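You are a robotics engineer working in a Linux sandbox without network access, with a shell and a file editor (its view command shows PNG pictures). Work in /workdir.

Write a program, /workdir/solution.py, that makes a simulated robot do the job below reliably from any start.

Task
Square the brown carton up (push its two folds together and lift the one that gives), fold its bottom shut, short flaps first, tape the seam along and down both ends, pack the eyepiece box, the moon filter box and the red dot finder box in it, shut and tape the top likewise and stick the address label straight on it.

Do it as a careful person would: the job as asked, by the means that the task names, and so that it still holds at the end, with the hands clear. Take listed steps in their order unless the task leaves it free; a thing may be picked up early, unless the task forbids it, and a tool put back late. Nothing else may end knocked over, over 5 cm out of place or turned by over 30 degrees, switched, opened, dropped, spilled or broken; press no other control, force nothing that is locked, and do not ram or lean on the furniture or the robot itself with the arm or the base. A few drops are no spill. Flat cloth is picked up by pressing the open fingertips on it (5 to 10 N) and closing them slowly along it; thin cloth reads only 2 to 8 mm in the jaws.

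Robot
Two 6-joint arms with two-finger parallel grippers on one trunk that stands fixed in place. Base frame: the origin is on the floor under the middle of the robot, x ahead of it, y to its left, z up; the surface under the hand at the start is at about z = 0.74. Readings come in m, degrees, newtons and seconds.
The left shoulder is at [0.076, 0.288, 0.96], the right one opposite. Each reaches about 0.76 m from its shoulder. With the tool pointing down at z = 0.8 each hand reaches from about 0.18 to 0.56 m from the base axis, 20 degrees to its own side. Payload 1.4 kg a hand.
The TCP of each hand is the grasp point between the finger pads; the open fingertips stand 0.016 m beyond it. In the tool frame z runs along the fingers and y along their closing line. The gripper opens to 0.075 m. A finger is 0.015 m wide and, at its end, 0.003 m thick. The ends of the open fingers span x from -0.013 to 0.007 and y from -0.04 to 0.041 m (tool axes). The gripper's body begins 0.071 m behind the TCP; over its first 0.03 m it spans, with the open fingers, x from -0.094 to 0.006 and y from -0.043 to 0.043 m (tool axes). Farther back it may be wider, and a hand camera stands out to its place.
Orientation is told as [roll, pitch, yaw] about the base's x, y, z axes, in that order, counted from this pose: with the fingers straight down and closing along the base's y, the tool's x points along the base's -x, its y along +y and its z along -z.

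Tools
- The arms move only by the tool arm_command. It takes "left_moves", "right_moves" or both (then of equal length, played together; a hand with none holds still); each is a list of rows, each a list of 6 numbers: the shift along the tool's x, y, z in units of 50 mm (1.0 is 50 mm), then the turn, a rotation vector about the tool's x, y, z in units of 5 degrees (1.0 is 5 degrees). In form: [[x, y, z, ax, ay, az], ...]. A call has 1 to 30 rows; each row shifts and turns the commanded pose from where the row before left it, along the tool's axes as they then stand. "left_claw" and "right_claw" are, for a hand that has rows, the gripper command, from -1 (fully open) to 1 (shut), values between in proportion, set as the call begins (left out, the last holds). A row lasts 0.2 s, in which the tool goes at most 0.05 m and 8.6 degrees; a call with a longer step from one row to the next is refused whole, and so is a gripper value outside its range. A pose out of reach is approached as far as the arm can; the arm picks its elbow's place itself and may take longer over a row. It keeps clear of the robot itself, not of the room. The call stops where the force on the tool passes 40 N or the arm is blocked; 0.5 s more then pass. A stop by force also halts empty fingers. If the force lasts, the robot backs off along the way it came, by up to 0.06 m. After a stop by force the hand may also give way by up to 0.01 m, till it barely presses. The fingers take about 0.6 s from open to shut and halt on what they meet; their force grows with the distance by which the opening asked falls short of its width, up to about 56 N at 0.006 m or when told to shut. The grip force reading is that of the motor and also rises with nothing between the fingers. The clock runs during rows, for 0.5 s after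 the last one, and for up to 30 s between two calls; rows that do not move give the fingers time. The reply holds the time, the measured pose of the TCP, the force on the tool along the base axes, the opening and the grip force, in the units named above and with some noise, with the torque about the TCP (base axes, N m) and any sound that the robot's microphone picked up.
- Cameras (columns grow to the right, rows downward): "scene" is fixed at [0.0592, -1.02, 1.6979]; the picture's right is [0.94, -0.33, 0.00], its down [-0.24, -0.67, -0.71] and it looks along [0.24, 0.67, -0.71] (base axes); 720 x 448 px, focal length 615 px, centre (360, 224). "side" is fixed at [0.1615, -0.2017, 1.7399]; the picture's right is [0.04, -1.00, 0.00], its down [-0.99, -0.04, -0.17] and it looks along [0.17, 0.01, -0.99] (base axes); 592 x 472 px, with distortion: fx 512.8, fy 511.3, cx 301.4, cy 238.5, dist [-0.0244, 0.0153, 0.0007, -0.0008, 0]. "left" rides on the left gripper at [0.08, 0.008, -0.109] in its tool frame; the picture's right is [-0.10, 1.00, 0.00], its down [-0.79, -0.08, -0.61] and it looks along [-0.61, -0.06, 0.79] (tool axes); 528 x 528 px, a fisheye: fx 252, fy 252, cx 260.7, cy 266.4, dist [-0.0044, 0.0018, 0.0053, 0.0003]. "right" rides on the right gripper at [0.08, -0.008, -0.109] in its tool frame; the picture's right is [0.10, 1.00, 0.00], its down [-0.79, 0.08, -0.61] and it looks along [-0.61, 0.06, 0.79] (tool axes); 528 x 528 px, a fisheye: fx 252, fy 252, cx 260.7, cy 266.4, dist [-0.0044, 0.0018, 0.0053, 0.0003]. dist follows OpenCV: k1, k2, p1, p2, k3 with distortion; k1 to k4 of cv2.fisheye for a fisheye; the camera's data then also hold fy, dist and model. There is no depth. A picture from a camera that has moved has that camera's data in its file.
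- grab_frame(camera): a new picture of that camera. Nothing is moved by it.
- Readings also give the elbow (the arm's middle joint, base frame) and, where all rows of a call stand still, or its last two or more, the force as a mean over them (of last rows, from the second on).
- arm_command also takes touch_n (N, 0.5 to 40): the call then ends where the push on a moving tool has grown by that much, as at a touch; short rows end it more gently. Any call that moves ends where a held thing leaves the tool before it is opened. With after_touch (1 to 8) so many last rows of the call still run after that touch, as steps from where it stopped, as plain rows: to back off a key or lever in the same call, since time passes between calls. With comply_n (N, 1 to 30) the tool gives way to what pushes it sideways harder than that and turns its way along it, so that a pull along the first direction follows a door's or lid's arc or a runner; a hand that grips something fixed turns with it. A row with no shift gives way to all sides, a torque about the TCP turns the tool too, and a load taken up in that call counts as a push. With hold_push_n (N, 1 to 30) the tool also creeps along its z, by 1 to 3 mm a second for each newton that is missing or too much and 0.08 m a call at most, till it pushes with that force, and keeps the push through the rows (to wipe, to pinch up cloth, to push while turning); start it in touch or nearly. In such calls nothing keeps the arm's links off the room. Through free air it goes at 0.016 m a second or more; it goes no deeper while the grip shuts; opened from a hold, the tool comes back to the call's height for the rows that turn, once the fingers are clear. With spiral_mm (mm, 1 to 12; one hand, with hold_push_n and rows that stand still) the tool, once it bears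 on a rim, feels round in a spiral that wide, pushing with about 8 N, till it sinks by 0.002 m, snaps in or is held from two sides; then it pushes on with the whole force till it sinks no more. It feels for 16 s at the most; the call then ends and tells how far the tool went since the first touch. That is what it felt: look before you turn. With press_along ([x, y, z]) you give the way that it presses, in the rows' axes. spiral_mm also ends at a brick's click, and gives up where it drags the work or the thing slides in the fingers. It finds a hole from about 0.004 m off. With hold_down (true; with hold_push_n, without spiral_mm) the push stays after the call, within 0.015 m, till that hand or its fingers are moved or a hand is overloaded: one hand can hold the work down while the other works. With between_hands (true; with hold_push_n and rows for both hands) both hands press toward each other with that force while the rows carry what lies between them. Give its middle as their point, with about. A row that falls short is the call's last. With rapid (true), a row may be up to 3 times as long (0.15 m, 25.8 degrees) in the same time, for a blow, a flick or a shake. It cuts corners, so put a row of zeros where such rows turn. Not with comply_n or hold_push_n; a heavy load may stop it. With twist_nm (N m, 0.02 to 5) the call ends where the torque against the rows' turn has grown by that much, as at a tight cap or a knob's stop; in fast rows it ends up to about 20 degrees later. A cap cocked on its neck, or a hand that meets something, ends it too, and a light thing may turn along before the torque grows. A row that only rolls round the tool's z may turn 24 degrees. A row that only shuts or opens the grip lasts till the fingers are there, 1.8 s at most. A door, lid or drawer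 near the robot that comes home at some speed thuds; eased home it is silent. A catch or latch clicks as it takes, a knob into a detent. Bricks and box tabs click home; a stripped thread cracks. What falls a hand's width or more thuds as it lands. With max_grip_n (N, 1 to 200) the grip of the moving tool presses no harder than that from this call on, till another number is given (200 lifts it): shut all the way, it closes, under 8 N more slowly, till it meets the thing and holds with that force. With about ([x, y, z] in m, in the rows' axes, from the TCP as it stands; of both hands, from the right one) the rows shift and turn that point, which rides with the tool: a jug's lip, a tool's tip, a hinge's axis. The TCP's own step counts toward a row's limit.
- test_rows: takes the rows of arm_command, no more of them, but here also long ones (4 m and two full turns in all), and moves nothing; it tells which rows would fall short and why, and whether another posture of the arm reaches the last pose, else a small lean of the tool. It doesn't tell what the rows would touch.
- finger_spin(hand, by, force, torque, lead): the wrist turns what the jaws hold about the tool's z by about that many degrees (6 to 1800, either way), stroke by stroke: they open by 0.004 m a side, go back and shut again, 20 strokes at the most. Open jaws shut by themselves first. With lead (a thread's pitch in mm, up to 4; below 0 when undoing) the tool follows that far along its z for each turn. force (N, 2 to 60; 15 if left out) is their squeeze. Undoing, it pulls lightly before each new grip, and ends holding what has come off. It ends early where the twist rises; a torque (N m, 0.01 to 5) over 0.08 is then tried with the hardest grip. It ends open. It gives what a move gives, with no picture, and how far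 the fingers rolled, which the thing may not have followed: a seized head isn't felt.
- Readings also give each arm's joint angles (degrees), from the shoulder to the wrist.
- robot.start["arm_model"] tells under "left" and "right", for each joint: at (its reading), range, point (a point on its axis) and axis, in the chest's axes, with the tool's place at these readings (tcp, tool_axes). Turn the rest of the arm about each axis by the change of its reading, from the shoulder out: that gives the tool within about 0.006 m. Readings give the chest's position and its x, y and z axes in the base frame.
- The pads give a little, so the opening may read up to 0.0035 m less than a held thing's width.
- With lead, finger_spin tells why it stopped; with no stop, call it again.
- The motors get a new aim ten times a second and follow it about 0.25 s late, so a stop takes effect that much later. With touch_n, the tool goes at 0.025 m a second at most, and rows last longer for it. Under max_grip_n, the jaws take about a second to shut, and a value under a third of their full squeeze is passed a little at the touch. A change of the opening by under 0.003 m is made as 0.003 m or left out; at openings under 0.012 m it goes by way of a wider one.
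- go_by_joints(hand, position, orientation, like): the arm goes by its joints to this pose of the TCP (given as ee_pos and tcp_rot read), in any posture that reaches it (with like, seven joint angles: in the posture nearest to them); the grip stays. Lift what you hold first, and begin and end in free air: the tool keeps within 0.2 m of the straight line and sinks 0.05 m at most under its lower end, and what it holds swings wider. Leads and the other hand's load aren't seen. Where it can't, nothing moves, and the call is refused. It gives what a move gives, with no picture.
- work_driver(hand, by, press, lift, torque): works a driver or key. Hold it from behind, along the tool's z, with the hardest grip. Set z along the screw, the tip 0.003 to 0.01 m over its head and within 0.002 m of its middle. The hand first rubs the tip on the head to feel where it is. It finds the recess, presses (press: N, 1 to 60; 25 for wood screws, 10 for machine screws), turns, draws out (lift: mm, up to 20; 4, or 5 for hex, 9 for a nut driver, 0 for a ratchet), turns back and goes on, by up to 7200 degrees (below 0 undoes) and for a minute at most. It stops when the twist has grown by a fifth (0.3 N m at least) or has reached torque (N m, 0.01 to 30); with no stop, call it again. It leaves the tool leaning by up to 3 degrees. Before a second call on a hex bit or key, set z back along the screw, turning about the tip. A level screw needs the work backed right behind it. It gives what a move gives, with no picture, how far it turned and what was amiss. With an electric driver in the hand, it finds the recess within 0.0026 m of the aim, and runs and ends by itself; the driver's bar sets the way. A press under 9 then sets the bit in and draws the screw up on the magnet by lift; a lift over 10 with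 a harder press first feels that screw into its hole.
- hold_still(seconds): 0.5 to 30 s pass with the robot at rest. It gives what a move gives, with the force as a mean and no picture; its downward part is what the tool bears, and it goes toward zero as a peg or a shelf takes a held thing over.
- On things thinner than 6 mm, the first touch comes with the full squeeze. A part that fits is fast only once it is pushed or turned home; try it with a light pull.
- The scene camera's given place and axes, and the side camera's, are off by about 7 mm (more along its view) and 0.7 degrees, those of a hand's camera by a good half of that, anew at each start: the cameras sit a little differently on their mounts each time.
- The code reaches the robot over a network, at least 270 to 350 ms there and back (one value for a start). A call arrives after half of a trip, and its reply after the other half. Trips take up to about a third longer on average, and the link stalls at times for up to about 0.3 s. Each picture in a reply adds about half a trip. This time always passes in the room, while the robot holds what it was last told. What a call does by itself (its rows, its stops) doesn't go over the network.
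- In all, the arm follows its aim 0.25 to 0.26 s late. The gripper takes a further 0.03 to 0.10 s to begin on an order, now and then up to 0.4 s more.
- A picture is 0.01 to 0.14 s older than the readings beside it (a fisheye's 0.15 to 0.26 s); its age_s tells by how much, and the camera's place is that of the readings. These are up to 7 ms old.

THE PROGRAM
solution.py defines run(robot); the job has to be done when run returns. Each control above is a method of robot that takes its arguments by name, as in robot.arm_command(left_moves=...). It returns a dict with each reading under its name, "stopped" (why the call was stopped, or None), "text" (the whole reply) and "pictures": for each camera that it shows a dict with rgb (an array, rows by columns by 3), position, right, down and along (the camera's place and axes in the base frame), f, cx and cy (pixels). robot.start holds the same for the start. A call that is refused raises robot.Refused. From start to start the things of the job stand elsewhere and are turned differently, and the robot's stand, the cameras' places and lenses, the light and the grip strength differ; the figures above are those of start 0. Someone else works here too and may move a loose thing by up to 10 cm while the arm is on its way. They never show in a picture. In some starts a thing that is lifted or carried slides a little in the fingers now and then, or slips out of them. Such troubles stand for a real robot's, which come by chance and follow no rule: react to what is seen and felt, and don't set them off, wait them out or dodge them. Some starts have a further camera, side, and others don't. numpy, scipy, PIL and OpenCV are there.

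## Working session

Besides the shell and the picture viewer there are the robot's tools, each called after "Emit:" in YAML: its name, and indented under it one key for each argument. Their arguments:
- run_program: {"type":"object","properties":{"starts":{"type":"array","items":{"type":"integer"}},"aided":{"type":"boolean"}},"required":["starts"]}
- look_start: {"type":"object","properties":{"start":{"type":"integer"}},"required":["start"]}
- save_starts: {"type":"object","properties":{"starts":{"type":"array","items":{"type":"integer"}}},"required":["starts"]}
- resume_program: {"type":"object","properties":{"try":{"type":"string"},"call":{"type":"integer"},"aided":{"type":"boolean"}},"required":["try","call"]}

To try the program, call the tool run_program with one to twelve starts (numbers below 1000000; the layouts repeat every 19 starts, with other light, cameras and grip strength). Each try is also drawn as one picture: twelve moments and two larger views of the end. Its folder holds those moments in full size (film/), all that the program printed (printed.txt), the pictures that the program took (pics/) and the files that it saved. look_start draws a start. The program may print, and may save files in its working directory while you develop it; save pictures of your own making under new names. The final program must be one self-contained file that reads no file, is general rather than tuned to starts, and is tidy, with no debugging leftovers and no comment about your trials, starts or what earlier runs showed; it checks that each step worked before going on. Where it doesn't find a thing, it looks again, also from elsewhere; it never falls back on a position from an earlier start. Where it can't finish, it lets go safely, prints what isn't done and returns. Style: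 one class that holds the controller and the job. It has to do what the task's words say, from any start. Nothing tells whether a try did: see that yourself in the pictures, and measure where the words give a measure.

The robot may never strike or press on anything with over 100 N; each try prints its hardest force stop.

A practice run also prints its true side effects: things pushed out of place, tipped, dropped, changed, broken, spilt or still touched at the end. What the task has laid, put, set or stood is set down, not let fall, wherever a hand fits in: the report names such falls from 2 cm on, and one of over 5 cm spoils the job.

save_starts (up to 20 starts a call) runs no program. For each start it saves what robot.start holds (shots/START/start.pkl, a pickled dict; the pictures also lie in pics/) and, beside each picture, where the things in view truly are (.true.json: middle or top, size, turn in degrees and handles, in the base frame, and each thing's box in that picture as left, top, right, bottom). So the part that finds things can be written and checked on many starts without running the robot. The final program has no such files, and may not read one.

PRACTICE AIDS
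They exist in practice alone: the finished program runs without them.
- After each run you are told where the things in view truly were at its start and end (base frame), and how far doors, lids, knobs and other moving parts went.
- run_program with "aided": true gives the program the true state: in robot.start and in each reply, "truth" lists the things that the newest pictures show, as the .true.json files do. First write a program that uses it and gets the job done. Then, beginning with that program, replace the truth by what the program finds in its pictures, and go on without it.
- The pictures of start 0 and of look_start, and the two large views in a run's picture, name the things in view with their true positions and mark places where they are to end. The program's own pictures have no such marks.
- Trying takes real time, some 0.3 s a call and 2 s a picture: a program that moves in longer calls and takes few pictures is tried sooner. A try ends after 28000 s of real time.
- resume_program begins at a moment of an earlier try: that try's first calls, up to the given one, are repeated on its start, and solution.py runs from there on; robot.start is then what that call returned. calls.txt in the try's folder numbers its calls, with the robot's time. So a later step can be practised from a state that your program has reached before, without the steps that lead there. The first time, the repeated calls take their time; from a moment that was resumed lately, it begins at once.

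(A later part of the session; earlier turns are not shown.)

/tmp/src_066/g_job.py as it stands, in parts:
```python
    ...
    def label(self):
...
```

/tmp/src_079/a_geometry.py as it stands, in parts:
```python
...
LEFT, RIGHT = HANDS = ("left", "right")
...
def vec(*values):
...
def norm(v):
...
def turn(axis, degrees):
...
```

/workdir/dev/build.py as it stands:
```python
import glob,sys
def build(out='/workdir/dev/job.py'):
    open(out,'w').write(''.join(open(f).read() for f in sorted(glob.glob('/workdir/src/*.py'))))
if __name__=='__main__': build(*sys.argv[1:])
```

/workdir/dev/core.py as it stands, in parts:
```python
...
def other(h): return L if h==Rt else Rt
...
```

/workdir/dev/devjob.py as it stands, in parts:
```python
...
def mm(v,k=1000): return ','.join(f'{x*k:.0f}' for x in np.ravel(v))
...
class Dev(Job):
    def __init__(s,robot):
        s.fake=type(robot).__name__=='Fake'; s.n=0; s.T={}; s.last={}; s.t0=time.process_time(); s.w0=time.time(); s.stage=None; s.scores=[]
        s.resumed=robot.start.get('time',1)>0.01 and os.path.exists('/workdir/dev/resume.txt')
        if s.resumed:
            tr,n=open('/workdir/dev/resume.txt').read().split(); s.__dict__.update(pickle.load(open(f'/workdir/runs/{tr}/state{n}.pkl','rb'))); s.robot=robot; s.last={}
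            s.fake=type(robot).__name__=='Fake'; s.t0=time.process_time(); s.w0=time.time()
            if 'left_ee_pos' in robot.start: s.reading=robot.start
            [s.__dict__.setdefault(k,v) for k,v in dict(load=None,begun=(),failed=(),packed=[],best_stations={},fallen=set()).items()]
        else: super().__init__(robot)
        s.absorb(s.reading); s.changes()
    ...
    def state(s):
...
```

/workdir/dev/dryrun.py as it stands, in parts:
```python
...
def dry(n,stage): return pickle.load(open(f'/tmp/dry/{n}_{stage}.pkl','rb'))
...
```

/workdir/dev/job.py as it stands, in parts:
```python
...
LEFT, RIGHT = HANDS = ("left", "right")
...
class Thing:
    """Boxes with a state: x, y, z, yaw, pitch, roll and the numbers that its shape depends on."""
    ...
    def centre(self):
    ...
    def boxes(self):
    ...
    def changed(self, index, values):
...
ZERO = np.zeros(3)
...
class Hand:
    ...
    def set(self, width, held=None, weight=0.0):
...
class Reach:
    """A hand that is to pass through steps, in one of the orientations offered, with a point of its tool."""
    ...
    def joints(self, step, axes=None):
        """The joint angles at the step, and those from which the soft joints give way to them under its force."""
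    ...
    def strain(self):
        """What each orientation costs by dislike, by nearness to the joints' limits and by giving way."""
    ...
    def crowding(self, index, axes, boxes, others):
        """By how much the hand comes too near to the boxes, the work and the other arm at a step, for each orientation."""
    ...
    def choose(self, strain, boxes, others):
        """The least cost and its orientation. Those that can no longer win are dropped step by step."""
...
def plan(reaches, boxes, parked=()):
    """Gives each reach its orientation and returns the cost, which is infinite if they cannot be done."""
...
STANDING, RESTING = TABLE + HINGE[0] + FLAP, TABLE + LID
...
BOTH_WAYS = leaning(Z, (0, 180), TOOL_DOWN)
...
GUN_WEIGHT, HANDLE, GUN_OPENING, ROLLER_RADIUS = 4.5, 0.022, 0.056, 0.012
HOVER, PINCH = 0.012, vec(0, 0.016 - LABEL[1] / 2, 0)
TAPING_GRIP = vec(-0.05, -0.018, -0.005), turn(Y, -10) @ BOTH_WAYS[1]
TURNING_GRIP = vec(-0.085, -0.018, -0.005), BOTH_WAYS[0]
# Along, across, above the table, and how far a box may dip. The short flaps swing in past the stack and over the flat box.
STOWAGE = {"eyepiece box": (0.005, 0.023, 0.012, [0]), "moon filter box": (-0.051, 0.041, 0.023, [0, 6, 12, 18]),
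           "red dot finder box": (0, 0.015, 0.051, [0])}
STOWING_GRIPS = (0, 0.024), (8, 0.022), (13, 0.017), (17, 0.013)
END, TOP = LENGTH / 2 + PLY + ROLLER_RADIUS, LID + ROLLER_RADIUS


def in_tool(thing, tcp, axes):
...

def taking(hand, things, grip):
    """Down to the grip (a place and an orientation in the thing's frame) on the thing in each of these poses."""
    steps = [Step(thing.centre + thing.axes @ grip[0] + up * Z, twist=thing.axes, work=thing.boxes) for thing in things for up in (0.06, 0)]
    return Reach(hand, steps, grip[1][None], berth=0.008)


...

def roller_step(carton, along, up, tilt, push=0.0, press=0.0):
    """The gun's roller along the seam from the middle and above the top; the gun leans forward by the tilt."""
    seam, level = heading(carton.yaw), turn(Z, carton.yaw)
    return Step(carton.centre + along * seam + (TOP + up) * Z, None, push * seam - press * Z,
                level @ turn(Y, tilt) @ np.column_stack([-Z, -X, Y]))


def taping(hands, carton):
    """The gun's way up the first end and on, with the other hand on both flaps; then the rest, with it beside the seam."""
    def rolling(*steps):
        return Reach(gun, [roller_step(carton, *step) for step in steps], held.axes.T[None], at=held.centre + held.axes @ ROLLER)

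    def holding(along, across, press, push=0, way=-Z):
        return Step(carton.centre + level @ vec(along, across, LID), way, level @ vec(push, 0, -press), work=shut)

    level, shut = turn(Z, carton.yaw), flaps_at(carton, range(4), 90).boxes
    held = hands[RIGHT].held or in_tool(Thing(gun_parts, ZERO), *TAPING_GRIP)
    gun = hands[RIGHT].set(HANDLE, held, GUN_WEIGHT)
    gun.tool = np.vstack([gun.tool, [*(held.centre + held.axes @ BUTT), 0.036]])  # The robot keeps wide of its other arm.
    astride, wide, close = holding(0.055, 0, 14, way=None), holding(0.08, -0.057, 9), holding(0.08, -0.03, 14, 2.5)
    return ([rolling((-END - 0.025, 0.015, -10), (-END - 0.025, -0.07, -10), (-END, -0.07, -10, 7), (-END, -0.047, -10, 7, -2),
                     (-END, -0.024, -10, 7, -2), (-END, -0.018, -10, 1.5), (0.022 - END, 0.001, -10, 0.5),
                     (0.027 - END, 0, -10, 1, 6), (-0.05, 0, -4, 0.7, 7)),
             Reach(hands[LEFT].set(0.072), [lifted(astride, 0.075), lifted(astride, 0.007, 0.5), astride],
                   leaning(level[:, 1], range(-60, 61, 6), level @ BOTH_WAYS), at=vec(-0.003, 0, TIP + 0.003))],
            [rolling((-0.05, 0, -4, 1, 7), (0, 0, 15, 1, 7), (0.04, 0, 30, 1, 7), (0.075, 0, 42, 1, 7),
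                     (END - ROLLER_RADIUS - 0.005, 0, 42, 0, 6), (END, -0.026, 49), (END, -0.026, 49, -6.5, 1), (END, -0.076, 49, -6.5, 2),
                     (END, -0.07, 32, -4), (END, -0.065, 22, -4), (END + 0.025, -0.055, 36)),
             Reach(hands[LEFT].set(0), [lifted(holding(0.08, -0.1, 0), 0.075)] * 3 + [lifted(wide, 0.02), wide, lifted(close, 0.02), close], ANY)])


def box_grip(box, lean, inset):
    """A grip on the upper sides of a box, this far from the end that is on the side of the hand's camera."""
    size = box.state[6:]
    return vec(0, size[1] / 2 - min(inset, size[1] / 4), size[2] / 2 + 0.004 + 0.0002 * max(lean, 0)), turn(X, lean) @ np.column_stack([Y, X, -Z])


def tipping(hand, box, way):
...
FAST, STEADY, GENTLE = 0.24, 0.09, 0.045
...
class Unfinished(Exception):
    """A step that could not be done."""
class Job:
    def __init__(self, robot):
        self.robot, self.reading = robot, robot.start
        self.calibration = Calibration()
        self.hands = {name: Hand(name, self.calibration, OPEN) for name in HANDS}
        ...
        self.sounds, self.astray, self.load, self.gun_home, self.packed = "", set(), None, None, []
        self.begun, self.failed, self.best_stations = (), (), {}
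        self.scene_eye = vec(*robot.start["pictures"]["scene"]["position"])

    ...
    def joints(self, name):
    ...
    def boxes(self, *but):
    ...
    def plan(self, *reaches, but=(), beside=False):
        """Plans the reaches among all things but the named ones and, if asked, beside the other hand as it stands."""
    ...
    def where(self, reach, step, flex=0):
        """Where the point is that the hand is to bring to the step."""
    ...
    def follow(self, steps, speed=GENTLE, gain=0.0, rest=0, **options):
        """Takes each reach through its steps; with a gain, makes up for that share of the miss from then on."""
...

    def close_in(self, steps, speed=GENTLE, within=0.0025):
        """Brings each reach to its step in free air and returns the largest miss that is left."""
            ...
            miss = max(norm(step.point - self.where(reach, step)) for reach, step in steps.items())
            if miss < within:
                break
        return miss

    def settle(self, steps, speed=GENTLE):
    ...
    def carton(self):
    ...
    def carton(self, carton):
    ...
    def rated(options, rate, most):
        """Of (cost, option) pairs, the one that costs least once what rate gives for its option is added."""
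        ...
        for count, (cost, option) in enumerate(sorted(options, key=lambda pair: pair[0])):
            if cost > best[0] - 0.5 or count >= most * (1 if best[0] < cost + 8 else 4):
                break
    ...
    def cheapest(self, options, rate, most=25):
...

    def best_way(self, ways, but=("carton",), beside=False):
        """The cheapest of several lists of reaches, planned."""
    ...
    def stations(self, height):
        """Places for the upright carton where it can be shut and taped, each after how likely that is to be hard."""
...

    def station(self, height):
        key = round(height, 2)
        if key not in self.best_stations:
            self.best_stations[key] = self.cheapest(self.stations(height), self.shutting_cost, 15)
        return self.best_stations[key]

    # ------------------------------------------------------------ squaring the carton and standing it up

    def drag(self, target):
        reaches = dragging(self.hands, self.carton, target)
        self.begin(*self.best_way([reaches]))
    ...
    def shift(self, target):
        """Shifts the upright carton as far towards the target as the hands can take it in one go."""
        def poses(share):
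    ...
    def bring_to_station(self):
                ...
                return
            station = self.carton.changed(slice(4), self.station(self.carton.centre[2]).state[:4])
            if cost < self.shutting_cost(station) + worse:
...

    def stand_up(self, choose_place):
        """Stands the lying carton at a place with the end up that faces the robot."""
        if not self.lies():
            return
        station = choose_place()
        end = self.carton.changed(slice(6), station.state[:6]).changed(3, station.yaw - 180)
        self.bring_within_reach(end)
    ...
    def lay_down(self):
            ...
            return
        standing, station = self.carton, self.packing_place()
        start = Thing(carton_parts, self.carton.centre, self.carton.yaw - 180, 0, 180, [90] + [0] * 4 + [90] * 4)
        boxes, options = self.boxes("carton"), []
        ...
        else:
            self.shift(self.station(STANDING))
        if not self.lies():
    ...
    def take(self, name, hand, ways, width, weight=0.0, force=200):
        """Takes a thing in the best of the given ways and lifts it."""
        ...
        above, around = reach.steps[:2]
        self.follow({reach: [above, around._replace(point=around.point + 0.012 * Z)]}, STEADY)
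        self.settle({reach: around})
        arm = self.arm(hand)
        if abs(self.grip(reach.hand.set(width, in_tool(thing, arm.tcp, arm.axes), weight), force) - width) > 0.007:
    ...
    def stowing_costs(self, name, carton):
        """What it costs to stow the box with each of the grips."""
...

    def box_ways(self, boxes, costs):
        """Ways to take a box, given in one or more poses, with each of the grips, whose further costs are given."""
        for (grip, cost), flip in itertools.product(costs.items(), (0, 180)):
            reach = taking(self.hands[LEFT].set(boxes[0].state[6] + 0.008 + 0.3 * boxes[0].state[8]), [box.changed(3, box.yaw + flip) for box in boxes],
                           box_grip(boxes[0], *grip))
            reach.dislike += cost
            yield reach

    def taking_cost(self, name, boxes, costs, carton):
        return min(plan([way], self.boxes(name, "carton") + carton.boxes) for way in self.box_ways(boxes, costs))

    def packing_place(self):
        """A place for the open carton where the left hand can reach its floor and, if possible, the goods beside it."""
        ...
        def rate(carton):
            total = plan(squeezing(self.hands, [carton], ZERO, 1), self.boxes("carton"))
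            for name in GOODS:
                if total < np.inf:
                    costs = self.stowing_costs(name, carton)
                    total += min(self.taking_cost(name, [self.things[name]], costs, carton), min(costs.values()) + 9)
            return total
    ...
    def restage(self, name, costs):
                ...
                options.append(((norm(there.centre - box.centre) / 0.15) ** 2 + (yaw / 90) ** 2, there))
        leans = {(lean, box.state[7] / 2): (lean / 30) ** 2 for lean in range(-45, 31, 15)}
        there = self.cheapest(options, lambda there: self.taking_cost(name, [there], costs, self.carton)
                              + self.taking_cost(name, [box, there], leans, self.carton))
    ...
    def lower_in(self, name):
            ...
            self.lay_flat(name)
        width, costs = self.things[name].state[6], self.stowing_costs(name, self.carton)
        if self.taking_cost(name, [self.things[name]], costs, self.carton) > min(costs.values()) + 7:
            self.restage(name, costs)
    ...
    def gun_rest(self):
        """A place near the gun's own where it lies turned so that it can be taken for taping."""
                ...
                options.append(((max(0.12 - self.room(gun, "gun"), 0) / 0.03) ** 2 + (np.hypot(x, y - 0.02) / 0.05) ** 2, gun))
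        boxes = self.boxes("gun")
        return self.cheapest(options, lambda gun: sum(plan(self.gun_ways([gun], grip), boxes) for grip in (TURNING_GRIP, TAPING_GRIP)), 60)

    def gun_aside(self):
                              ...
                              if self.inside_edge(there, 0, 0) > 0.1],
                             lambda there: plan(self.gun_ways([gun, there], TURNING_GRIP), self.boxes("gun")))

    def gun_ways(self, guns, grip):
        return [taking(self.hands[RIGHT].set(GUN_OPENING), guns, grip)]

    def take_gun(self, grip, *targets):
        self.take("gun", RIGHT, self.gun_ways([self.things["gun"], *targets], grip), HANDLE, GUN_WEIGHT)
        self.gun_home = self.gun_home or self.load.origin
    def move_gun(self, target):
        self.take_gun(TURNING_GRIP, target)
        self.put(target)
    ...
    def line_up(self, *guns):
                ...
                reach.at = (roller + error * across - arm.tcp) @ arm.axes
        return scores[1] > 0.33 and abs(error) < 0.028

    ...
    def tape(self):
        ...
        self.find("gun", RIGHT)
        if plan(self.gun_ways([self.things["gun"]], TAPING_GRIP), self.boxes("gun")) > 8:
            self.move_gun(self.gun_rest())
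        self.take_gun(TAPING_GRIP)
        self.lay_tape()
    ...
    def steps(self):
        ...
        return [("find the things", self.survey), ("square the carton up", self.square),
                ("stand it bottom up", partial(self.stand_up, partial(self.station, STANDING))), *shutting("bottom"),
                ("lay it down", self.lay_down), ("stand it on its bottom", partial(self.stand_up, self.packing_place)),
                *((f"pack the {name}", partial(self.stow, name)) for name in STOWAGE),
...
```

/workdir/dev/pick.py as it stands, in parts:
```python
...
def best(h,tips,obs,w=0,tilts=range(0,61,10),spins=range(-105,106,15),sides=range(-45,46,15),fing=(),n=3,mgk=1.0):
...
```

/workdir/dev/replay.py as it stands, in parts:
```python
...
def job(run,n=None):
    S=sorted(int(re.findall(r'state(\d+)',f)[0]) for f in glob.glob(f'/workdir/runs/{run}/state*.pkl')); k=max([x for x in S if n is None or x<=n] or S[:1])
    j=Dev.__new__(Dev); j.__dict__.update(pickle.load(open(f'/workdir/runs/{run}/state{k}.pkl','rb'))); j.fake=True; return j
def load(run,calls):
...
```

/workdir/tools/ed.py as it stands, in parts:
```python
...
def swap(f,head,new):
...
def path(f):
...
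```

```bash
cd /workdir; python - <<'E'
import sys; sys.path.insert(0,'tools'); from ed import *
swap('e','def box_grip','''def box_grip(box, lean, inset):
    """A grip on the upper sides of a box, this far from the end on the side of the hand's camera or, below zero, from the other."""
    size = box.state[6:]
    along, up = np.sign(inset) * (size[1] / 2 - min(abs(inset), size[1] / 4)), size[2] / 2 + 0.004 + 0.0002 * max(lean, 0) * (inset > 0)
    return vec(0, along, up), turn(X, lean) @ np.column_stack([Y, X, -Z])
''')
swap('e','def taking','''def taking(hand, things, grip, near=()):
    """Fingers first to the grip (a place and an orientation in the thing's frame) on the thing in each of these poses."""
    steps = [Step(thing.centre + thing.axes @ (grip[0] - back * grip[1][:, 2]), twist=thing.axes, work=[*thing.boxes, *near])
             for thing in things for back in (0.06, 0)]
    return Reach(hand, steps, grip[1][None], berth=0.008)
''')
sub('e','''STOWING_GRIPS = (0, 0.024), (8, 0.022), (13, 0.017), (17, 0.013)
''','''STOWING_GRIPS = (0, 0.024), (8, 0.022), (13, 0.017), (17, 0.013)
MOVING_GRIPS = *((lean, 0.025) for lean in range(-45, 31, 15)), (30, -0.006), (45, -0.006)
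''')
swap('g','def box_ways','''    def box_ways(self, boxes, costs):
        """Ways to take a box, given in one or more poses, with each of the grips, whose further costs are given."""
        (width, _, height), label = boxes[0].state[6:], self.things["feeder"].boxes[0]
        for (grip, cost), flip, slack in itertools.product(costs.items(), (0, 180), (0.3,)):
            reach = taking(self.hands[LEFT].set(width + 0.008 + slack * height), [box.changed(3, box.yaw + flip) for box in boxes],
                           box_grip(boxes[0], *grip), [label._replace(half=label.half + 0.012 * Z)])
            reach.dislike += cost
            yield reach
'''.replace(', flip, slack in itertools.product(costs.items(), (0, 180), (0.3,))',', flip in itertools.product(costs.items(), (0, 180))').replace('slack * height','0.3 * height'))
sub('g','''        leans = {(lean, box.state[7] / 2): (lean / 30) ** 2 for lean in range(-45, 31, 15)}
''','''        leans = {grip: (grip[0] / 30) ** 2 for grip in MOVING_GRIPS}
''')
sub('g','''            for name in GOODS:
                if total < np.inf:
                    costs = self.stowing_costs(name, carton)
''','''            for name in GOODS:
                if total < np.inf and name in self.things:
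                    costs = self.stowing_costs(name, carton.changed(1, carton.centre[1] - 0.01))  # It may end a little farther off.
''')
sub('g','''        width, costs = self.things[name].state[6], self.stowing_costs(name, self.carton)
''','''        if min(self.stowing_costs(name, self.carton).values()) > 16:
            self.shift(self.carton.changed(slice(4), self.packing_place().state[:4]))
        width, costs = self.things[name].state[6], self.stowing_costs(name, self.carton)
''')
sub('g','''        self.follow({reach: [above, around._replace(point=around.point + 0.012 * Z)]}, STEADY)
        self.settle({reach: around})
''','''        self.follow({reach: [above, around._replace(point=0.2 * above.point + 0.8 * around.point)]}, STEADY)
        self.follow({reach: [around]}, gain=0.8)
        if (miss := norm(self.where(reach, around) - around.point)) > 0.02:
            raise Unfinished(f"the fingers met something beside the {name}")
        if miss > 0.0025:
            self.settle({reach: around})
''')
E
grep -n "^Box" src/a_geometry.py; cat tools/dry.sh; cat dev/dryrun.py | head -60
```

```text
25:Box = namedtuple("Box", "centre half axes")
#!/bin/sh
# dry.sh LAYOUTS_A LAYOUTS_B STEPS [width]
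cd /workdir; python dev/dryrun.py $1 $3 > /tmp/o1 2>&1 &
python dev/dryrun.py $2 $3 > /tmp/o2 2>&1; wait
cat /tmp/o1 /tmp/o2 | grep -v "^==" | tr '\n' ' ' | sed -E 's/LAYOUT/\n/g; s/  */ /g; s#/t[0-9]+a-?[0-9]+c-?[0-9]+##g; s/ [0-9]+ ([a-z_]{3,6}) ([lr][0-9i])/ \1 \2/g' | cut -c1-${4:-300}
"""python dev/dryrun.py LAYOUTS[:AFTER_STAGE] [LAST] - kinematic dry run"""
import sys; sys.path.insert(0,'/workdir/dev')
from fake import *; from devjob import *
def dry(n,stage): return pickle.load(open(f'/tmp/dry/{n}_{stage}.pkl','rb'))
if __name__=='__main__':
  for a in sys.argv[1].split(','):
    n,*st=map(int,a.split(':'))
    print('LAYOUT',n); j=dry(n,st[0]) if st else Dev(Fake(n)); j.t0=time.process_time(); ok=j.go(None,int(sys.argv[2]) if len(sys.argv)>2 else 99); print('->',ok,j.stage,round(j.reading['time']),j.n,round(time.process_time()-j.t0),flush=True)
```

```bash
cd /workdir; python - <<'E'
import sys; sys.path.insert(0,'tools'); from ed import *
sub('g','''        self.follow({reach: [around]}, gain=0.8)
        if (miss := norm(self.where(reach, around) - around.point)) > 0.02:
            raise Unfinished(f"the fingers met something beside the {name}")
        if miss > 0.0025:
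            self.settle({reach: around})
''','''        if self.close_in({reach: around}, blocked=0.02) > 0.02:
            raise Unfinished(f"the fingers met something beside the {name}")
''')
sub('f','''    def close_in(self, steps, speed=GENTLE, within=0.0025):''','''    def close_in(self, steps, speed=GENTLE, within=0.0025, blocked=np.inf):''')
sub('f','''            if miss < within:
                break
        return miss''','''            if not within < miss < blocked:
                break
        return miss''')
sub('e','''TAPING_GRIP = vec(-0.05, -0.018, -0.005), turn(Y, -10) @ BOTH_WAYS[1]
TURNING_GRIP = vec(-0.085, -0.018, -0.005), BOTH_WAYS[0]
''','''TAPING_GRIP = -0.05, -10, 1
TURNING_GRIPS = {(along, lean, flip): (lean / 15) ** 2 + 3 * flip + 3 * (along > -0.08)
                 for along in (-0.085, -0.05) for lean in (0, -20, 20, -40, 40) for flip in (0, 1)}
''')
sub('e','''def roller_step(''','''def gun_grip(along, lean, flip):
    """A grip from above on the gun's handle."""
    return vec(along, -0.018, -0.005), turn(Y, lean) @ BOTH_WAYS[flip]


def roller_step(''')
sub('e','in_tool(Thing(gun_parts, ZERO), *TAPING_GRIP)','in_tool(Thing(gun_parts, ZERO), *gun_grip(*TAPING_GRIP))')
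swap('g','def gun_ways','''    def gun_ways(self, guns, costs):
        """Ways to take the gun, given in one or more poses, with each of the grips, whose further costs are given."""
        for grip, cost in costs.items():
            reach = taking(self.hands[RIGHT].set(GUN_OPENING), guns, gun_grip(*grip))
            reach.dislike += cost
            yield reach

    def gun_cost(self, guns, costs):
        options = [(way.dislike[0], way) for way in self.gun_ways(guns, costs)]
        return self.rated(options, lambda way: plan([way], self.boxes("gun")) - way.dislike[0], 20)[0]
''')
sub('g','''        boxes = self.boxes("gun")
        return self.cheapest(options, lambda gun: sum(plan(self.gun_ways([gun], grip), boxes) for grip in (TURNING_GRIP, TAPING_GRIP)), 60)
''','''        return self.cheapest(options, lambda gun: self.gun_cost([gun], {TAPING_GRIP: 0}) + self.gun_cost([self.things["gun"], gun], TURNING_GRIPS), 60)
''')
sub('g','''                             lambda there: plan(self.gun_ways([gun, there], TURNING_GRIP), self.boxes("gun")))''','''                             lambda there: self.gun_cost([gun, there], TURNING_GRIPS))''')
sub('g','''    def take_gun(self, grip, *targets):
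        self.take("gun", RIGHT, self.gun_ways([self.things["gun"], *targets], grip), HANDLE, GUN_WEIGHT)''','''    def take_gun(self, costs, *targets):
        self.take("gun", RIGHT, self.gun_ways([self.things["gun"], *targets], costs), HANDLE, GUN_WEIGHT)''')
sub('g','self.take_gun(TURNING_GRIP, target)','self.take_gun(TURNING_GRIPS, target)')
sub('g','''if plan(self.gun_ways([self.things["gun"]], TAPING_GRIP), self.boxes("gun")) > 8:''','''if self.gun_cost([self.things["gun"]], {TAPING_GRIP: 0}) > 8:''')
sub('g','self.take_gun(TAPING_GRIP)','self.take_gun({TAPING_GRIP: 0})')
sub('g','abs(error) < 0.028','abs(error) < 0.036')
E
python dev/build.py; grep -n "TAPING_GRIP\|TURNING_GRIP" dev/*.py | grep -v "^dev/job" | cut -c1-120; cat > /tmp/a.py <<'E'
import sys; sys.path.insert(0,'/workdir/dev')
from replay import *
j=job('079_start141',232); g=j.things['gun']; t=time.time(); r=j.gun_rest(); print(r.state, j.gun_cost([g,r],TURNING_GRIPS), j.gun_cost([r],{TAPING_GRIP:0}),time.time()-t)
for x in (.3,.4,.5,.6):
  for y in (-.3,-.45,-.6,-.75):
    print(x,y,[round(j.gun_cost([g.changed([0,1,3],(x,y,yaw)),r.changed(3,r.yaw)],TURNING_GRIPS),0) for yaw in range(-180,180,30)])
E
python /tmp/a.py | sed 's/np.float64//g; s/[()]//g; s/\.0\b//g'
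```

```text
dev/roller.py:9:T=dict(j.T); held=in_tool(Thing(gun_parts, ZERO), *TAPING_GRIP)Traceback (most recent call last):
  File "/tmp/a.py", line 3, in <module>
    j=job('079_start141',232); g=j.things['gun']; t=time.time(); r=j.gun_rest(); print(r.state, j.gun_cost([g,r],TURNING_GRIPS), j.gun_cost([r],{TAPING_GRIP:0}),time.time()-t)
                                                                   ~~~~~~~~~~^^
  File "/workdir/dev/job.py", line 2165, in gun_rest
    return self.cheapest(options, lambda gun: self.gun_cost([gun], {TAPING_GRIP: 0}) + self.gun_cost([self.things["gun"], gun], TURNING_GRIPS), 60)
           ~~~~~~~~~~~~~^^^^^^^^^^^^^^^^^^^^^^^^^^^^^^^^^^^^^^^^^^^^^^^^^^^^^^^^^^^^^^^^^^^^^^^^^^^^^^^^^^^^^^^^^^^^^^^^^^^^^^^^^^^^^^^^^^^^^^^^^^^
  File "/workdir/dev/job.py", line 1678, in cheapest
    raise Unfinished("there is no place where the hands can get at the work")
job.Unfinished: there is no place where the hands can get at the work
```

```bash
cd /workdir; cat > /tmp/a.py <<'E'
import sys; sys.path.insert(0,'/workdir/dev')
from replay import *
j=job('079_start141',232); g=j.things['gun']; print(j.gun_home.state, j.things['sign'].centre, j.carton.state[:4]); r=j.gun_home.changed(3,55)
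B=j.boxes('gun')
for grip,w in zip(TURNING_GRIPS,j.gun_ways([g],TURNING_GRIPS)):
    w.dislike*=0
    print(grip,w.strain()[0].round(1),[ (mm(w.crowding(i,w.offered,B,[])),mm(w.crowding(i,w.offered,j.things['sign'].boxes,[]))) for i in (0,1)],np.degrees(w.joints(w.steps[1])[0]).round())
for x in (.3,.4,.5):
  for y in (-.3,-.45,-.6,-.75):
    j.things.pop('carton',0)
    print(x,y,[round(j.gun_cost([g.changed([0,1,3],(x,y,yaw)),r],TURNING_GRIPS),0) for yaw in range(-180,180,30)])
E
python /tmp/a.py | sed 's/np.float64//g; s/[()]//g; s/\.0\b//g'
```

```text
[ 0.464 -0.488  0.769  1.124  0.     0.   ] [ 0.645 -0.185  0.74 ] [  0.396  -0.099   0.866 127.345]
-0.085, 0, 0 inf ['nan', 'nan', 'nan', 'nan'] [  -9.   nan   nan   nan   90. -139.]
-0.085, 0, 1 inf ['nan', 'nan', 'nan', 'nan'] [-15.  nan  nan  nan  90.  36.]
-0.085, -20, 0 inf ['nan', 'nan', 'nan', 'nan'] [ -13.   nan   nan   nan   78. -144.]
-0.085, -20, 1 inf ['nan', 'nan', 'nan', 'nan'] [-17.  nan  nan  nan  79.  32.]
-0.085, 20, 0 inf ['0', '0', '23', '23'] [  -5.   67.   56.   42.  104. -137.]
-0.085, 20, 1 inf ['nan', 'nan', 'nan', 'nan'] [-11.  nan  nan  nan 103.  38.]
-0.085, -40, 0 inf ['nan', 'nan', 'nan', 'nan'] [ -16.   nan   nan   nan   69. -152.]
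-0.085, -40, 1 inf ['nan', 'nan', 'nan', 'nan'] [-19.  nan  nan  nan  70.  25.]
-0.085, 40, 0 inf ['14', '14', '35', '35'] [  -2.   63.   79.   10.  119. -139.]
-0.085, 40, 1 0 ['0', '0', '25', '25'] [ -7.  66.  57.  25. 116.  36.]
-0.05, 0, 0 inf ['nan', 'nan', '15', '15'] [  -7.   81.   22.   77.   90. -136.]
-0.05, 0, 1 inf ['nan', 'nan', 'nan', 'nan'] [-13.  nan  nan  nan  90.  38.]
-0.05, -20, 0 inf ['nan', 'nan', 'nan', 'nan'] [ -11.   nan   nan   nan   77. -142.]
-0.05, -20, 1 inf ['nan', 'nan', 'nan', 'nan'] [-16.  nan  nan  nan  79.  33.]
-0.05, 20, 0 inf ['0', '0', '28', '28'] [  -2.   61.   69.   37.  105. -134.]
-0.05, 20, 1 inf ['0', '0', 'nan', 'nan'] [ -9.  nan  nan  nan 103.  40.]
-0.05, -40, 0 inf ['nan', 'nan', 'nan', 'nan'] [ -14.   nan   nan   nan   68. -151.]
-0.05, -40, 1 inf ['nan', 'nan', 'nan', 'nan'] [-18.  nan  nan  nan  70.  26.]
-0.05, 40, 0 inf ['13', '13', '33', '33'] [   1.   59.   87.    7.  120. -136.]
-0.05, 40, 1 0 ['0', '0', '19', '19'] [ -5.  60.  70.  20. 118.  38.]
0.3 -0.3 [3, 3, 3, 2, 1, 13, 1, 1, 1, 1, 3, 3]
0.3 -0.45 [3, 3, 1, 1, 1, 4, 1, 1, 1, 3, 3, 3]
0.3 -0.6 [3, 3, 1, 1, 1, 1, 1, 1, 3, 3, 5, 4]
0.3 -0.75 [5, 1, 1, 1, 1, 1, 2, inf, 12, 10, 8, 8]
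0.4 -0.3 [3, 3, 3, 1, 1, 1, 1, 1, 1, 1, 3, 3]
0.4 -0.45 [3, 3, 3, 1, 1, 1, 1, 1, 1, 3, 3, 4]
0.4 -0.6 [5, 3, 1, 1, 1, 1, 1, 1, 1, 5, 5, 5]
0.4 -0.75 [inf, inf, 2, 2, 2, 2, 2, inf, inf, inf, inf, inf]
0.5 -0.3 [5, 5, 4, 1, 1, 1, 1, 1, 1, 1, 5, 5]
0.5 -0.45 [5, 5, 3, 1, 1, 1, 1, 1, 1, 2, 5, 5]
0.5 -0.6 [13, 8, 3, 1, 1, 1, 2, 2, inf, inf, inf, inf]
0.5 -0.75 [inf, inf, inf, 9, 2, 2, 9, inf, inf, inf, inf, inf]
```

```bash
cd /workdir; ls /tmp/dry | grep -E "_(5|6)\.pkl" | tr '\n' ' '; time tools/dry.sh 14:5,15:5,18:5,0:5,5:5 17:5,11:5,4:5,9:5,2:5 10 420
```

```text
0_5.pkl 0_6.pkl 10_5.pkl 10_6.pkl 11_5.pkl 11_6.pkl 12_5.pkl 13_5.pkl 14_5.pkl 15_5.pkl 15_6.pkl 16_5.pkl 17_5.pkl 17_6.pkl 18_5.pkl 1_5.pkl 1_6.pkl 2_5.pkl 2_6.pkl 3_5.pkl 4_5.pkl 4_6.pkl 5_5.pkl 6_5.pkl 6_6.pkl 7_5.pkl 7_6.pkl 8_5.pkl 8_6.pkl 
 14 swing to 475,-160,818 y-90 take l10.6 take l21.9 -> True 10 586 371 111 
 15 swing to 475,-200,818 y-90 take l6.9 lower_ l4.1 -> True 10 571 362 27 
 18 swing to 490,-140,818 y-80 -> True 10 556 358 85 
 0 swing to 490,-180,818 y-70 take l6.9 take l4.3 -> True 10 552 355 30 
 5 swing to 490,-120,818 y-70 -> True 10 540 348 47 
 17 swing to 490,-140,818 y-80 -> True 10 539 344 103 
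 11 swing to 490,-120,818 y-70 stand_ l4.1 r0.5 -> True 10 537 327 35 
 4 swing to 490,-120,818 y-70 -> True 10 520 332 35 
 9 Traceback (most recent call last): File "/workdir/dev/dryrun.py", line 8, in <module> print('
',n); j=dry(n,st[0]) if st else Dev(Fake(n)); j.t0=time.process_time(); ok=j.go(None,int(sys.argv[2]) if len(sys.argv)>2 else 99); print('->',ok,j.stage,round(j.reading['time']),j.n,round(time.process_time()-j.t0),flush=True) ~~~^^^^^^^^^ File "/workdir/dev/dryrun.py", line 4, in dry def dry(n,stage): return pickle.load(open(f'/tmp/dry/{n}_{stage}.pkl','rb')) ~~~~^^^^^^^^^^^^^^^^^^^^^^^^^^^^^^^^^^ FileNotFoundError: 
real	5m0.910s
user	7m53.050s
sys	0m0.672s
```

```bash
cd /workdir; cat /tmp/o1 | head -24 | cut -c1-120; grep "==" /tmp/o2 | head -6; cat > /tmp/a.py <<'E'
import sys; sys.path.insert(0,'/workdir/dev')
from replay import *
j=job('079_start147',272); name='eyepiece box'; box=j.things[name]
leans = {grip: (grip[0] / 30) ** 2 for grip in MOVING_GRIPS}
t=time.time()
for (g,f),w in zip(itertools.product(leans,(0,180)),j.box_ways([box],leans)):
    print(g,f,round(plan([w],j.boxes(name)),1),end=' | ')
print(time.time()-t)
E
python /tmp/a.py
```

```text
LAYOUT 14
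  swing to 475,-160,818 y-90
== 233 6 t=372 cpu=48 wall=9459 mem=153/153
== 249 7 t=398 cpu=96 wall=9508 mem=154/153
  253 take l10.6/t30a-90c90
== 297 8 t=472 cpu=103 wall=9515 mem=154/143
== 325 9 t=514 cpu=104 wall=9516 mem=154/143
  329 take l21.9/t30a-90c90
== 371 10 t=586 cpu=111 wall=9523 mem=154/143
-> True 10 586 371 111
LAYOUT 15
  swing to 475,-200,818 y-90
== 246 6 t=390 cpu=13 wall=9458 mem=154/154
== 262 7 t=420 cpu=23 wall=9468 mem=154/154
== 310 8 t=490 cpu=25 wall=9471 mem=154/144
  314 take l6.9/t0a-180c90
  322 lower_ l4.1/t1a-164c90
== 336 9 t=531 cpu=26 wall=9472 mem=154/144
== 362 10 t=571 cpu=27 wall=9472 mem=154/144
-> True 10 571 362 27
LAYOUT 18
  swing to 490,-140,818 y-80
== 236 6 t=378 cpu=44 wall=9332 mem=158/159
== 252 7 t=403 cpu=83 wall=9371 mem=159/159
== 232 6 t=373 cpu=52 wall=9262 mem=153/153
== 248 7 t=398 cpu=101 wall=9311 mem=153/153
== 294 8 t=464 cpu=102 wall=9312 mem=153/143
== 320 9 t=503 cpu=103 wall=9313 mem=153/143
== 344 10 t=539 cpu=103 wall=9313 mem=153/143
== 233 6 t=389 cpu=20 wall=9774 mem=154/154
(-45, 0.025) 0 inf | (-45, 0.025) 180 inf | (-30, 0.025) 0 inf | (-30, 0.025) 180 inf | (-15, 0.025) 0 inf | (-15, 0.025) 180 inf | (0, 0.025) 0 inf | (0, 0.025) 180 inf | (15, 0.025) 0 inf | (15, 0.025) 180 inf | (30, 0.025) 0 inf | (30, 0.025) 180 inf | (30, -0.006) 0 inf | (30, -0.006) 180 9.9 | (45, -0.006) 0 inf | (45, -0.006) 180 9.0 | 0.034365177154541016
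```

```bash
cd /workdir; grep -E "^  [0-9]+ (take|lower_|put) l" runs/079_start128/trace.txt | tail -8; cat > /tmp/a.py <<'E'
import sys; sys.path.insert(0,'/workdir/dev')
from fake import *; from devjob import *
j=pickle.load(open('/tmp/dry/14_9.pkl','rb')); name='red dot finder box'; box=j.things[name]; print(box.state[:4],j.carton.state[:4])
leans = {grip: 0 for grip in MOVING_GRIPS+STOWING_GRIPS}
for (g,f),w in zip(itertools.product(leans,(0,180)),j.box_ways([box],leans)):
    print(g,f,w.strain()[0].round(1),[mm(w.crowding(i,w.offered,j.boxes(name),[])) for i in (0,1)],[mm(w.crowding(i,w.offered,j.carton.boxes,[])) for i in (0,1)],round(plan([w],j.boxes(name)),1))
E
python /tmp/a.py | grep -v "nan"
```

```text
  389 take l6.6/t17a-90c90
  397 lower_ l6.9/t17a-91c90
  415 take l3.4/t13a-90c90
  424 lower_ l1.4/t13a-90c90
  444 take l17.0/t45a90c90
  453 put linf/t45a89c90
  464 take l0.7/t8a-90c90
  473 lower_ l1.3/t8a-91c90
[  0.236   0.167   0.769 178.   ] [  0.36   -0.11    0.793 115.   ]
(-45, 0.025) 0 inf ['19', '18'] ['19', '18'] inf
(-45, 0.025) 180 0.9 ['6', '14'] ['6', '14'] 21.2
(-30, 0.025) 0 inf ['5', '17'] ['5', '17'] inf
(-30, 0.025) 180 0.4 ['1', '14'] ['1', '14'] 22.1
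(-15, 0.025) 0 inf ['3', '17'] ['3', '17'] inf
(-15, 0.025) 180 0.0 ['0', '14'] ['0', '14'] 23.3
(0, 0.025) 0 inf ['1', '16'] ['1', '16'] inf
(0, 0.025) 180 0.0 ['0', '15'] ['0', '15'] 25.0
(15, 0.025) 0 3.2 ['3', '16'] ['3', '16'] inf
(15, 0.025) 180 0.0 ['5', '16'] ['5', '16'] 26.8
(30, 0.025) 0 1.3 ['8', '15'] ['8', '15'] 27.5
(30, 0.025) 180 0.0 ['15', '16'] ['15', '16'] 28.4
(30, -0.006) 0 0.3 ['7', '13'] ['7', '13'] 18.9
(30, -0.006) 180 0.1 ['26', '41'] ['26', '41'] inf
(45, -0.006) 0 0.0 ['10', '13'] ['10', '13'] 17.5
(45, -0.006) 180 inf ['20', '41'] ['20', '41'] inf
(0, 0.024) 0 inf ['1', '16'] ['1', '16'] inf
(0, 0.024) 180 0.0 ['0', '15'] ['0', '15'] 24.9
(8, 0.022) 0 inf ['1', '16'] ['1', '16'] inf
(8, 0.022) 180 0.0 ['2', '15'] ['2', '15'] 25.6
(13, 0.017) 0 inf ['2', '16'] ['2', '16'] inf
(13, 0.017) 180 0.0 ['4', '15'] ['4', '15'] 25.6
(17, 0.013) 0 4.7 ['4', '16'] ['4', '16'] inf
(17, 0.013) 180 0.0 ['6', '15'] ['6', '15'] 25.6
```

```bash
cd /workdir; python - <<'E'
import sys; sys.path.insert(0,'tools'); from ed import *
swap('g','def box_ways','''    def box_ways(self, boxes, costs):
        """Ways to take a box, given in one or more poses, with each of the grips, whose further costs are given."""
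        (width, _, height), label = boxes[0].state[6:], self.things["feeder"].boxes[0]
        for slack, tight in ((0.008 + 0.3 * height, 0), (0.012, 2)):
            hand = self.hands[LEFT].set(width + slack)
            for (grip, cost), flip in itertools.product(costs.items(), (0, 180)):
                reach = taking(hand, [box.changed(3, box.yaw + flip) for box in boxes], box_grip(boxes[0], *grip),
                               [label._replace(half=label.half + 0.008 * Z)])
                reach.dislike += cost + tight
                yield reach
''')
sub('g','''        return min(plan([way], self.boxes(name, "carton") + carton.boxes) for way in self.box_ways(boxes, costs))''','''        return self.least_cost(self.box_ways(boxes, costs), self.boxes(name, "carton") + carton.boxes)''')
swap('g','def gun_cost','''    def gun_cost(self, guns, costs):
        return self.least_cost(self.gun_ways(guns, costs), self.boxes("gun"))
''')
sub('g','''    def best_way(self''','''    def least_cost(self, reaches, boxes):
        """What the cheapest of several reaches costs, each of which offers one orientation."""
        return self.rated([(reach.dislike[0], reach) for reach in reaches], lambda reach: plan([reach], boxes) - reach.dislike[0], 40)[0]

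    def best_way(self''')
sub('e','(30, -0.006), (45, -0.006)','(30, -0.001), (45, -0.002)')
sub('g','''        standing, station = self.carton, self.packing_place()
''','''        standing, station = self.carton, self.remembered(self.packing_place)
''')
sub('g','''partial(self.stand_up, self.packing_place)''','''partial(self.stand_up, self.packing_place)''')
sub('g','''        station = choose_place()
''','''        station = self.remembered(*choice)
''')
sub('g','def stand_up(self, choose_place)','def stand_up(self, *choice)')
sub('g','''        """Stands the lying carton at a place with the end up that faces the robot."""''','''        """Stands the lying carton, with the end up that faces the robot, at the place that is chosen so."""''')
sub('g','partial(self.stand_up, partial(self.station, STANDING))','partial(self.stand_up, self.station, STANDING)')
swap('g','def station(','''    def station(self, height):
        return self.cheapest(self.stations(height), self.shutting_cost, 15)

    def remembered(self, choose, *arguments):
        """The place that this way of choosing gave when it was first asked."""
        key = choose.__name__, *np.round(arguments, 2)
        if key not in self.chosen:
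            self.chosen[key] = choose(*arguments)
        return self.chosen[key]
''')
sub('g','self.station(self.carton.centre[2]).state[:4]','self.remembered(self.station, self.carton.centre[2]).state[:4]')
sub('g','self.shift(self.station(STANDING))','self.shift(self.remembered(self.station, STANDING))')
sub('f','self.begun, self.failed, self.best_stations','self.begun, self.failed, self.chosen')
sub('dev/devjob.py','best_stations={}','chosen={}')
sub('dev/dryrun.py',"def dry(n,stage): return pickle.load(open(f'/tmp/dry/{n}_{stage}.pkl','rb'))","def dry(n,stage):\n    j=pickle.load(open(f'/tmp/dry/{n}_{stage}.pkl','rb')); j.__dict__.setdefault('chosen',{}); return j")
sub('dev/replay.py',"j.fake=True; return j","j.fake=True; j.__dict__.setdefault('chosen',{}); return j")
E
grep -n "station(" src/*.py | grep -v "def \|bring_to"; python dev/build.py; time tools/dry.sh 14:7 18:7,17:7 10 420
```

```text
src/g_job.py:185:            station = self.carton.changed(slice(4), self.station(self.carton.centre[2]).state[:4])
src/g_job.py:271:            self.shift(self.station(STANDING))

 14 take l6.3 take l14.1 -> True 10 583 369 17 
 18 -> True 10 527 336 2 
 17 -> True 10 539 344 2 Traceback (most recent call last):
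  File "<stdin>", line 33, in <module>
  File "/workdir/tools/ed.py", line 5, in swap
    idx=[i for i,l in enumerate(L) if l.strip().startswith(head+'(') or l.strip().startswith(head+':')]; assert len(idx)==1,(head,idx)
                                                                                                                ^^^^^^^^^^^
AssertionError: ('def station(', [])

real	0m17.980s
user	0m22.004s
sys	0m0.255s
```

```bash
cd /workdir; python - <<'E'
import sys; sys.path.insert(0,'tools'); from ed import *
swap('g','def station','''    def station(self, height):
        return self.cheapest(self.stations(height), self.shutting_cost, 15)

    def remembered(self, choose, *arguments):
        """The place that this way of choosing gave when it was first asked."""
        key = choose.__name__, *np.round(arguments, 2)
        if key not in self.chosen:
            self.chosen[key] = choose(*arguments)
        return self.chosen[key]
''')
sub('g','self.station(self.carton.centre[2]).state[:4]','self.remembered(self.station, self.carton.centre[2]).state[:4]')
sub('g','self.shift(self.station(STANDING))','self.shift(self.remembered(self.station, STANDING))')
sub('f','self.begun, self.failed, self.best_stations','self.begun, self.failed, self.chosen')
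sub('dev/devjob.py','best_stations={}','chosen={}')
sub('dev/dryrun.py',"def dry(n,stage): return pickle.load(open(f'/tmp/dry/{n}_{stage}.pkl','rb'))","def dry(n,stage):\n    j=pickle.load(open(f'/tmp/dry/{n}_{stage}.pkl','rb')); j.__dict__.setdefault('chosen',{}); return j")
sub('dev/replay.py',"j.fake=True; return j","j.fake=True; j.__dict__.setdefault('chosen',{}); return j")
E
python dev/build.py; echo '{}' > dev/inject.json; time tools/dry.sh 3 13 17 420
```

```text
/workdir/dev/job.py:1683: RuntimeWarning: invalid value encountered in scalar subtract return self.rated([(reach.dislike[0], reach) for reach in reaches], lambda reach: plan([reach], boxes) - reach.dislike[0], 40)[0] 
 3 swing to 490,-160,818 y-80 shift from 360,-110,793 y115 swing to 400,-120,793 y129 -> True 17 900 550 78 /workdir/dev/job.py:1683: RuntimeWarning: invalid value encountered in scalar subtract return self.rated([(reach.dislike[0], reach) for reach in reaches], lambda reach: plan([reach], boxes) - reach.dislike[0], 40)[0] 
 13 push_f l4.9 r2.8 bend r5.2 l0.0 swing to 490,-120,818 y-70 shift from 380,-70,793 y115 swing to 400,-120,793 y129 -> True 17 889 550 84 
real	1m24.628s
user	2m42.080s
sys	0m0.585s
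```

```bash
cd /workdir; python - <<'E'
import sys; sys.path.insert(0,'tools'); from ed import *
sub('g','if cost > best[0] - 0.5 or','if cost >= best[0] - 0.5 or')
E
python dev/build.py; cp dev/wrapper.py solution.py; cat dev/wrapper.py
```

```text
import sys; sys.path.insert(0,'/workdir/dev')
from devjob import *
def run(robot):
    j=Dev(robot); j.go(); print('stage',j.stage,'calls',j.n,'cpu',round(time.process_time()-j.t0),'wall',round(time.time()-j.w0))
```

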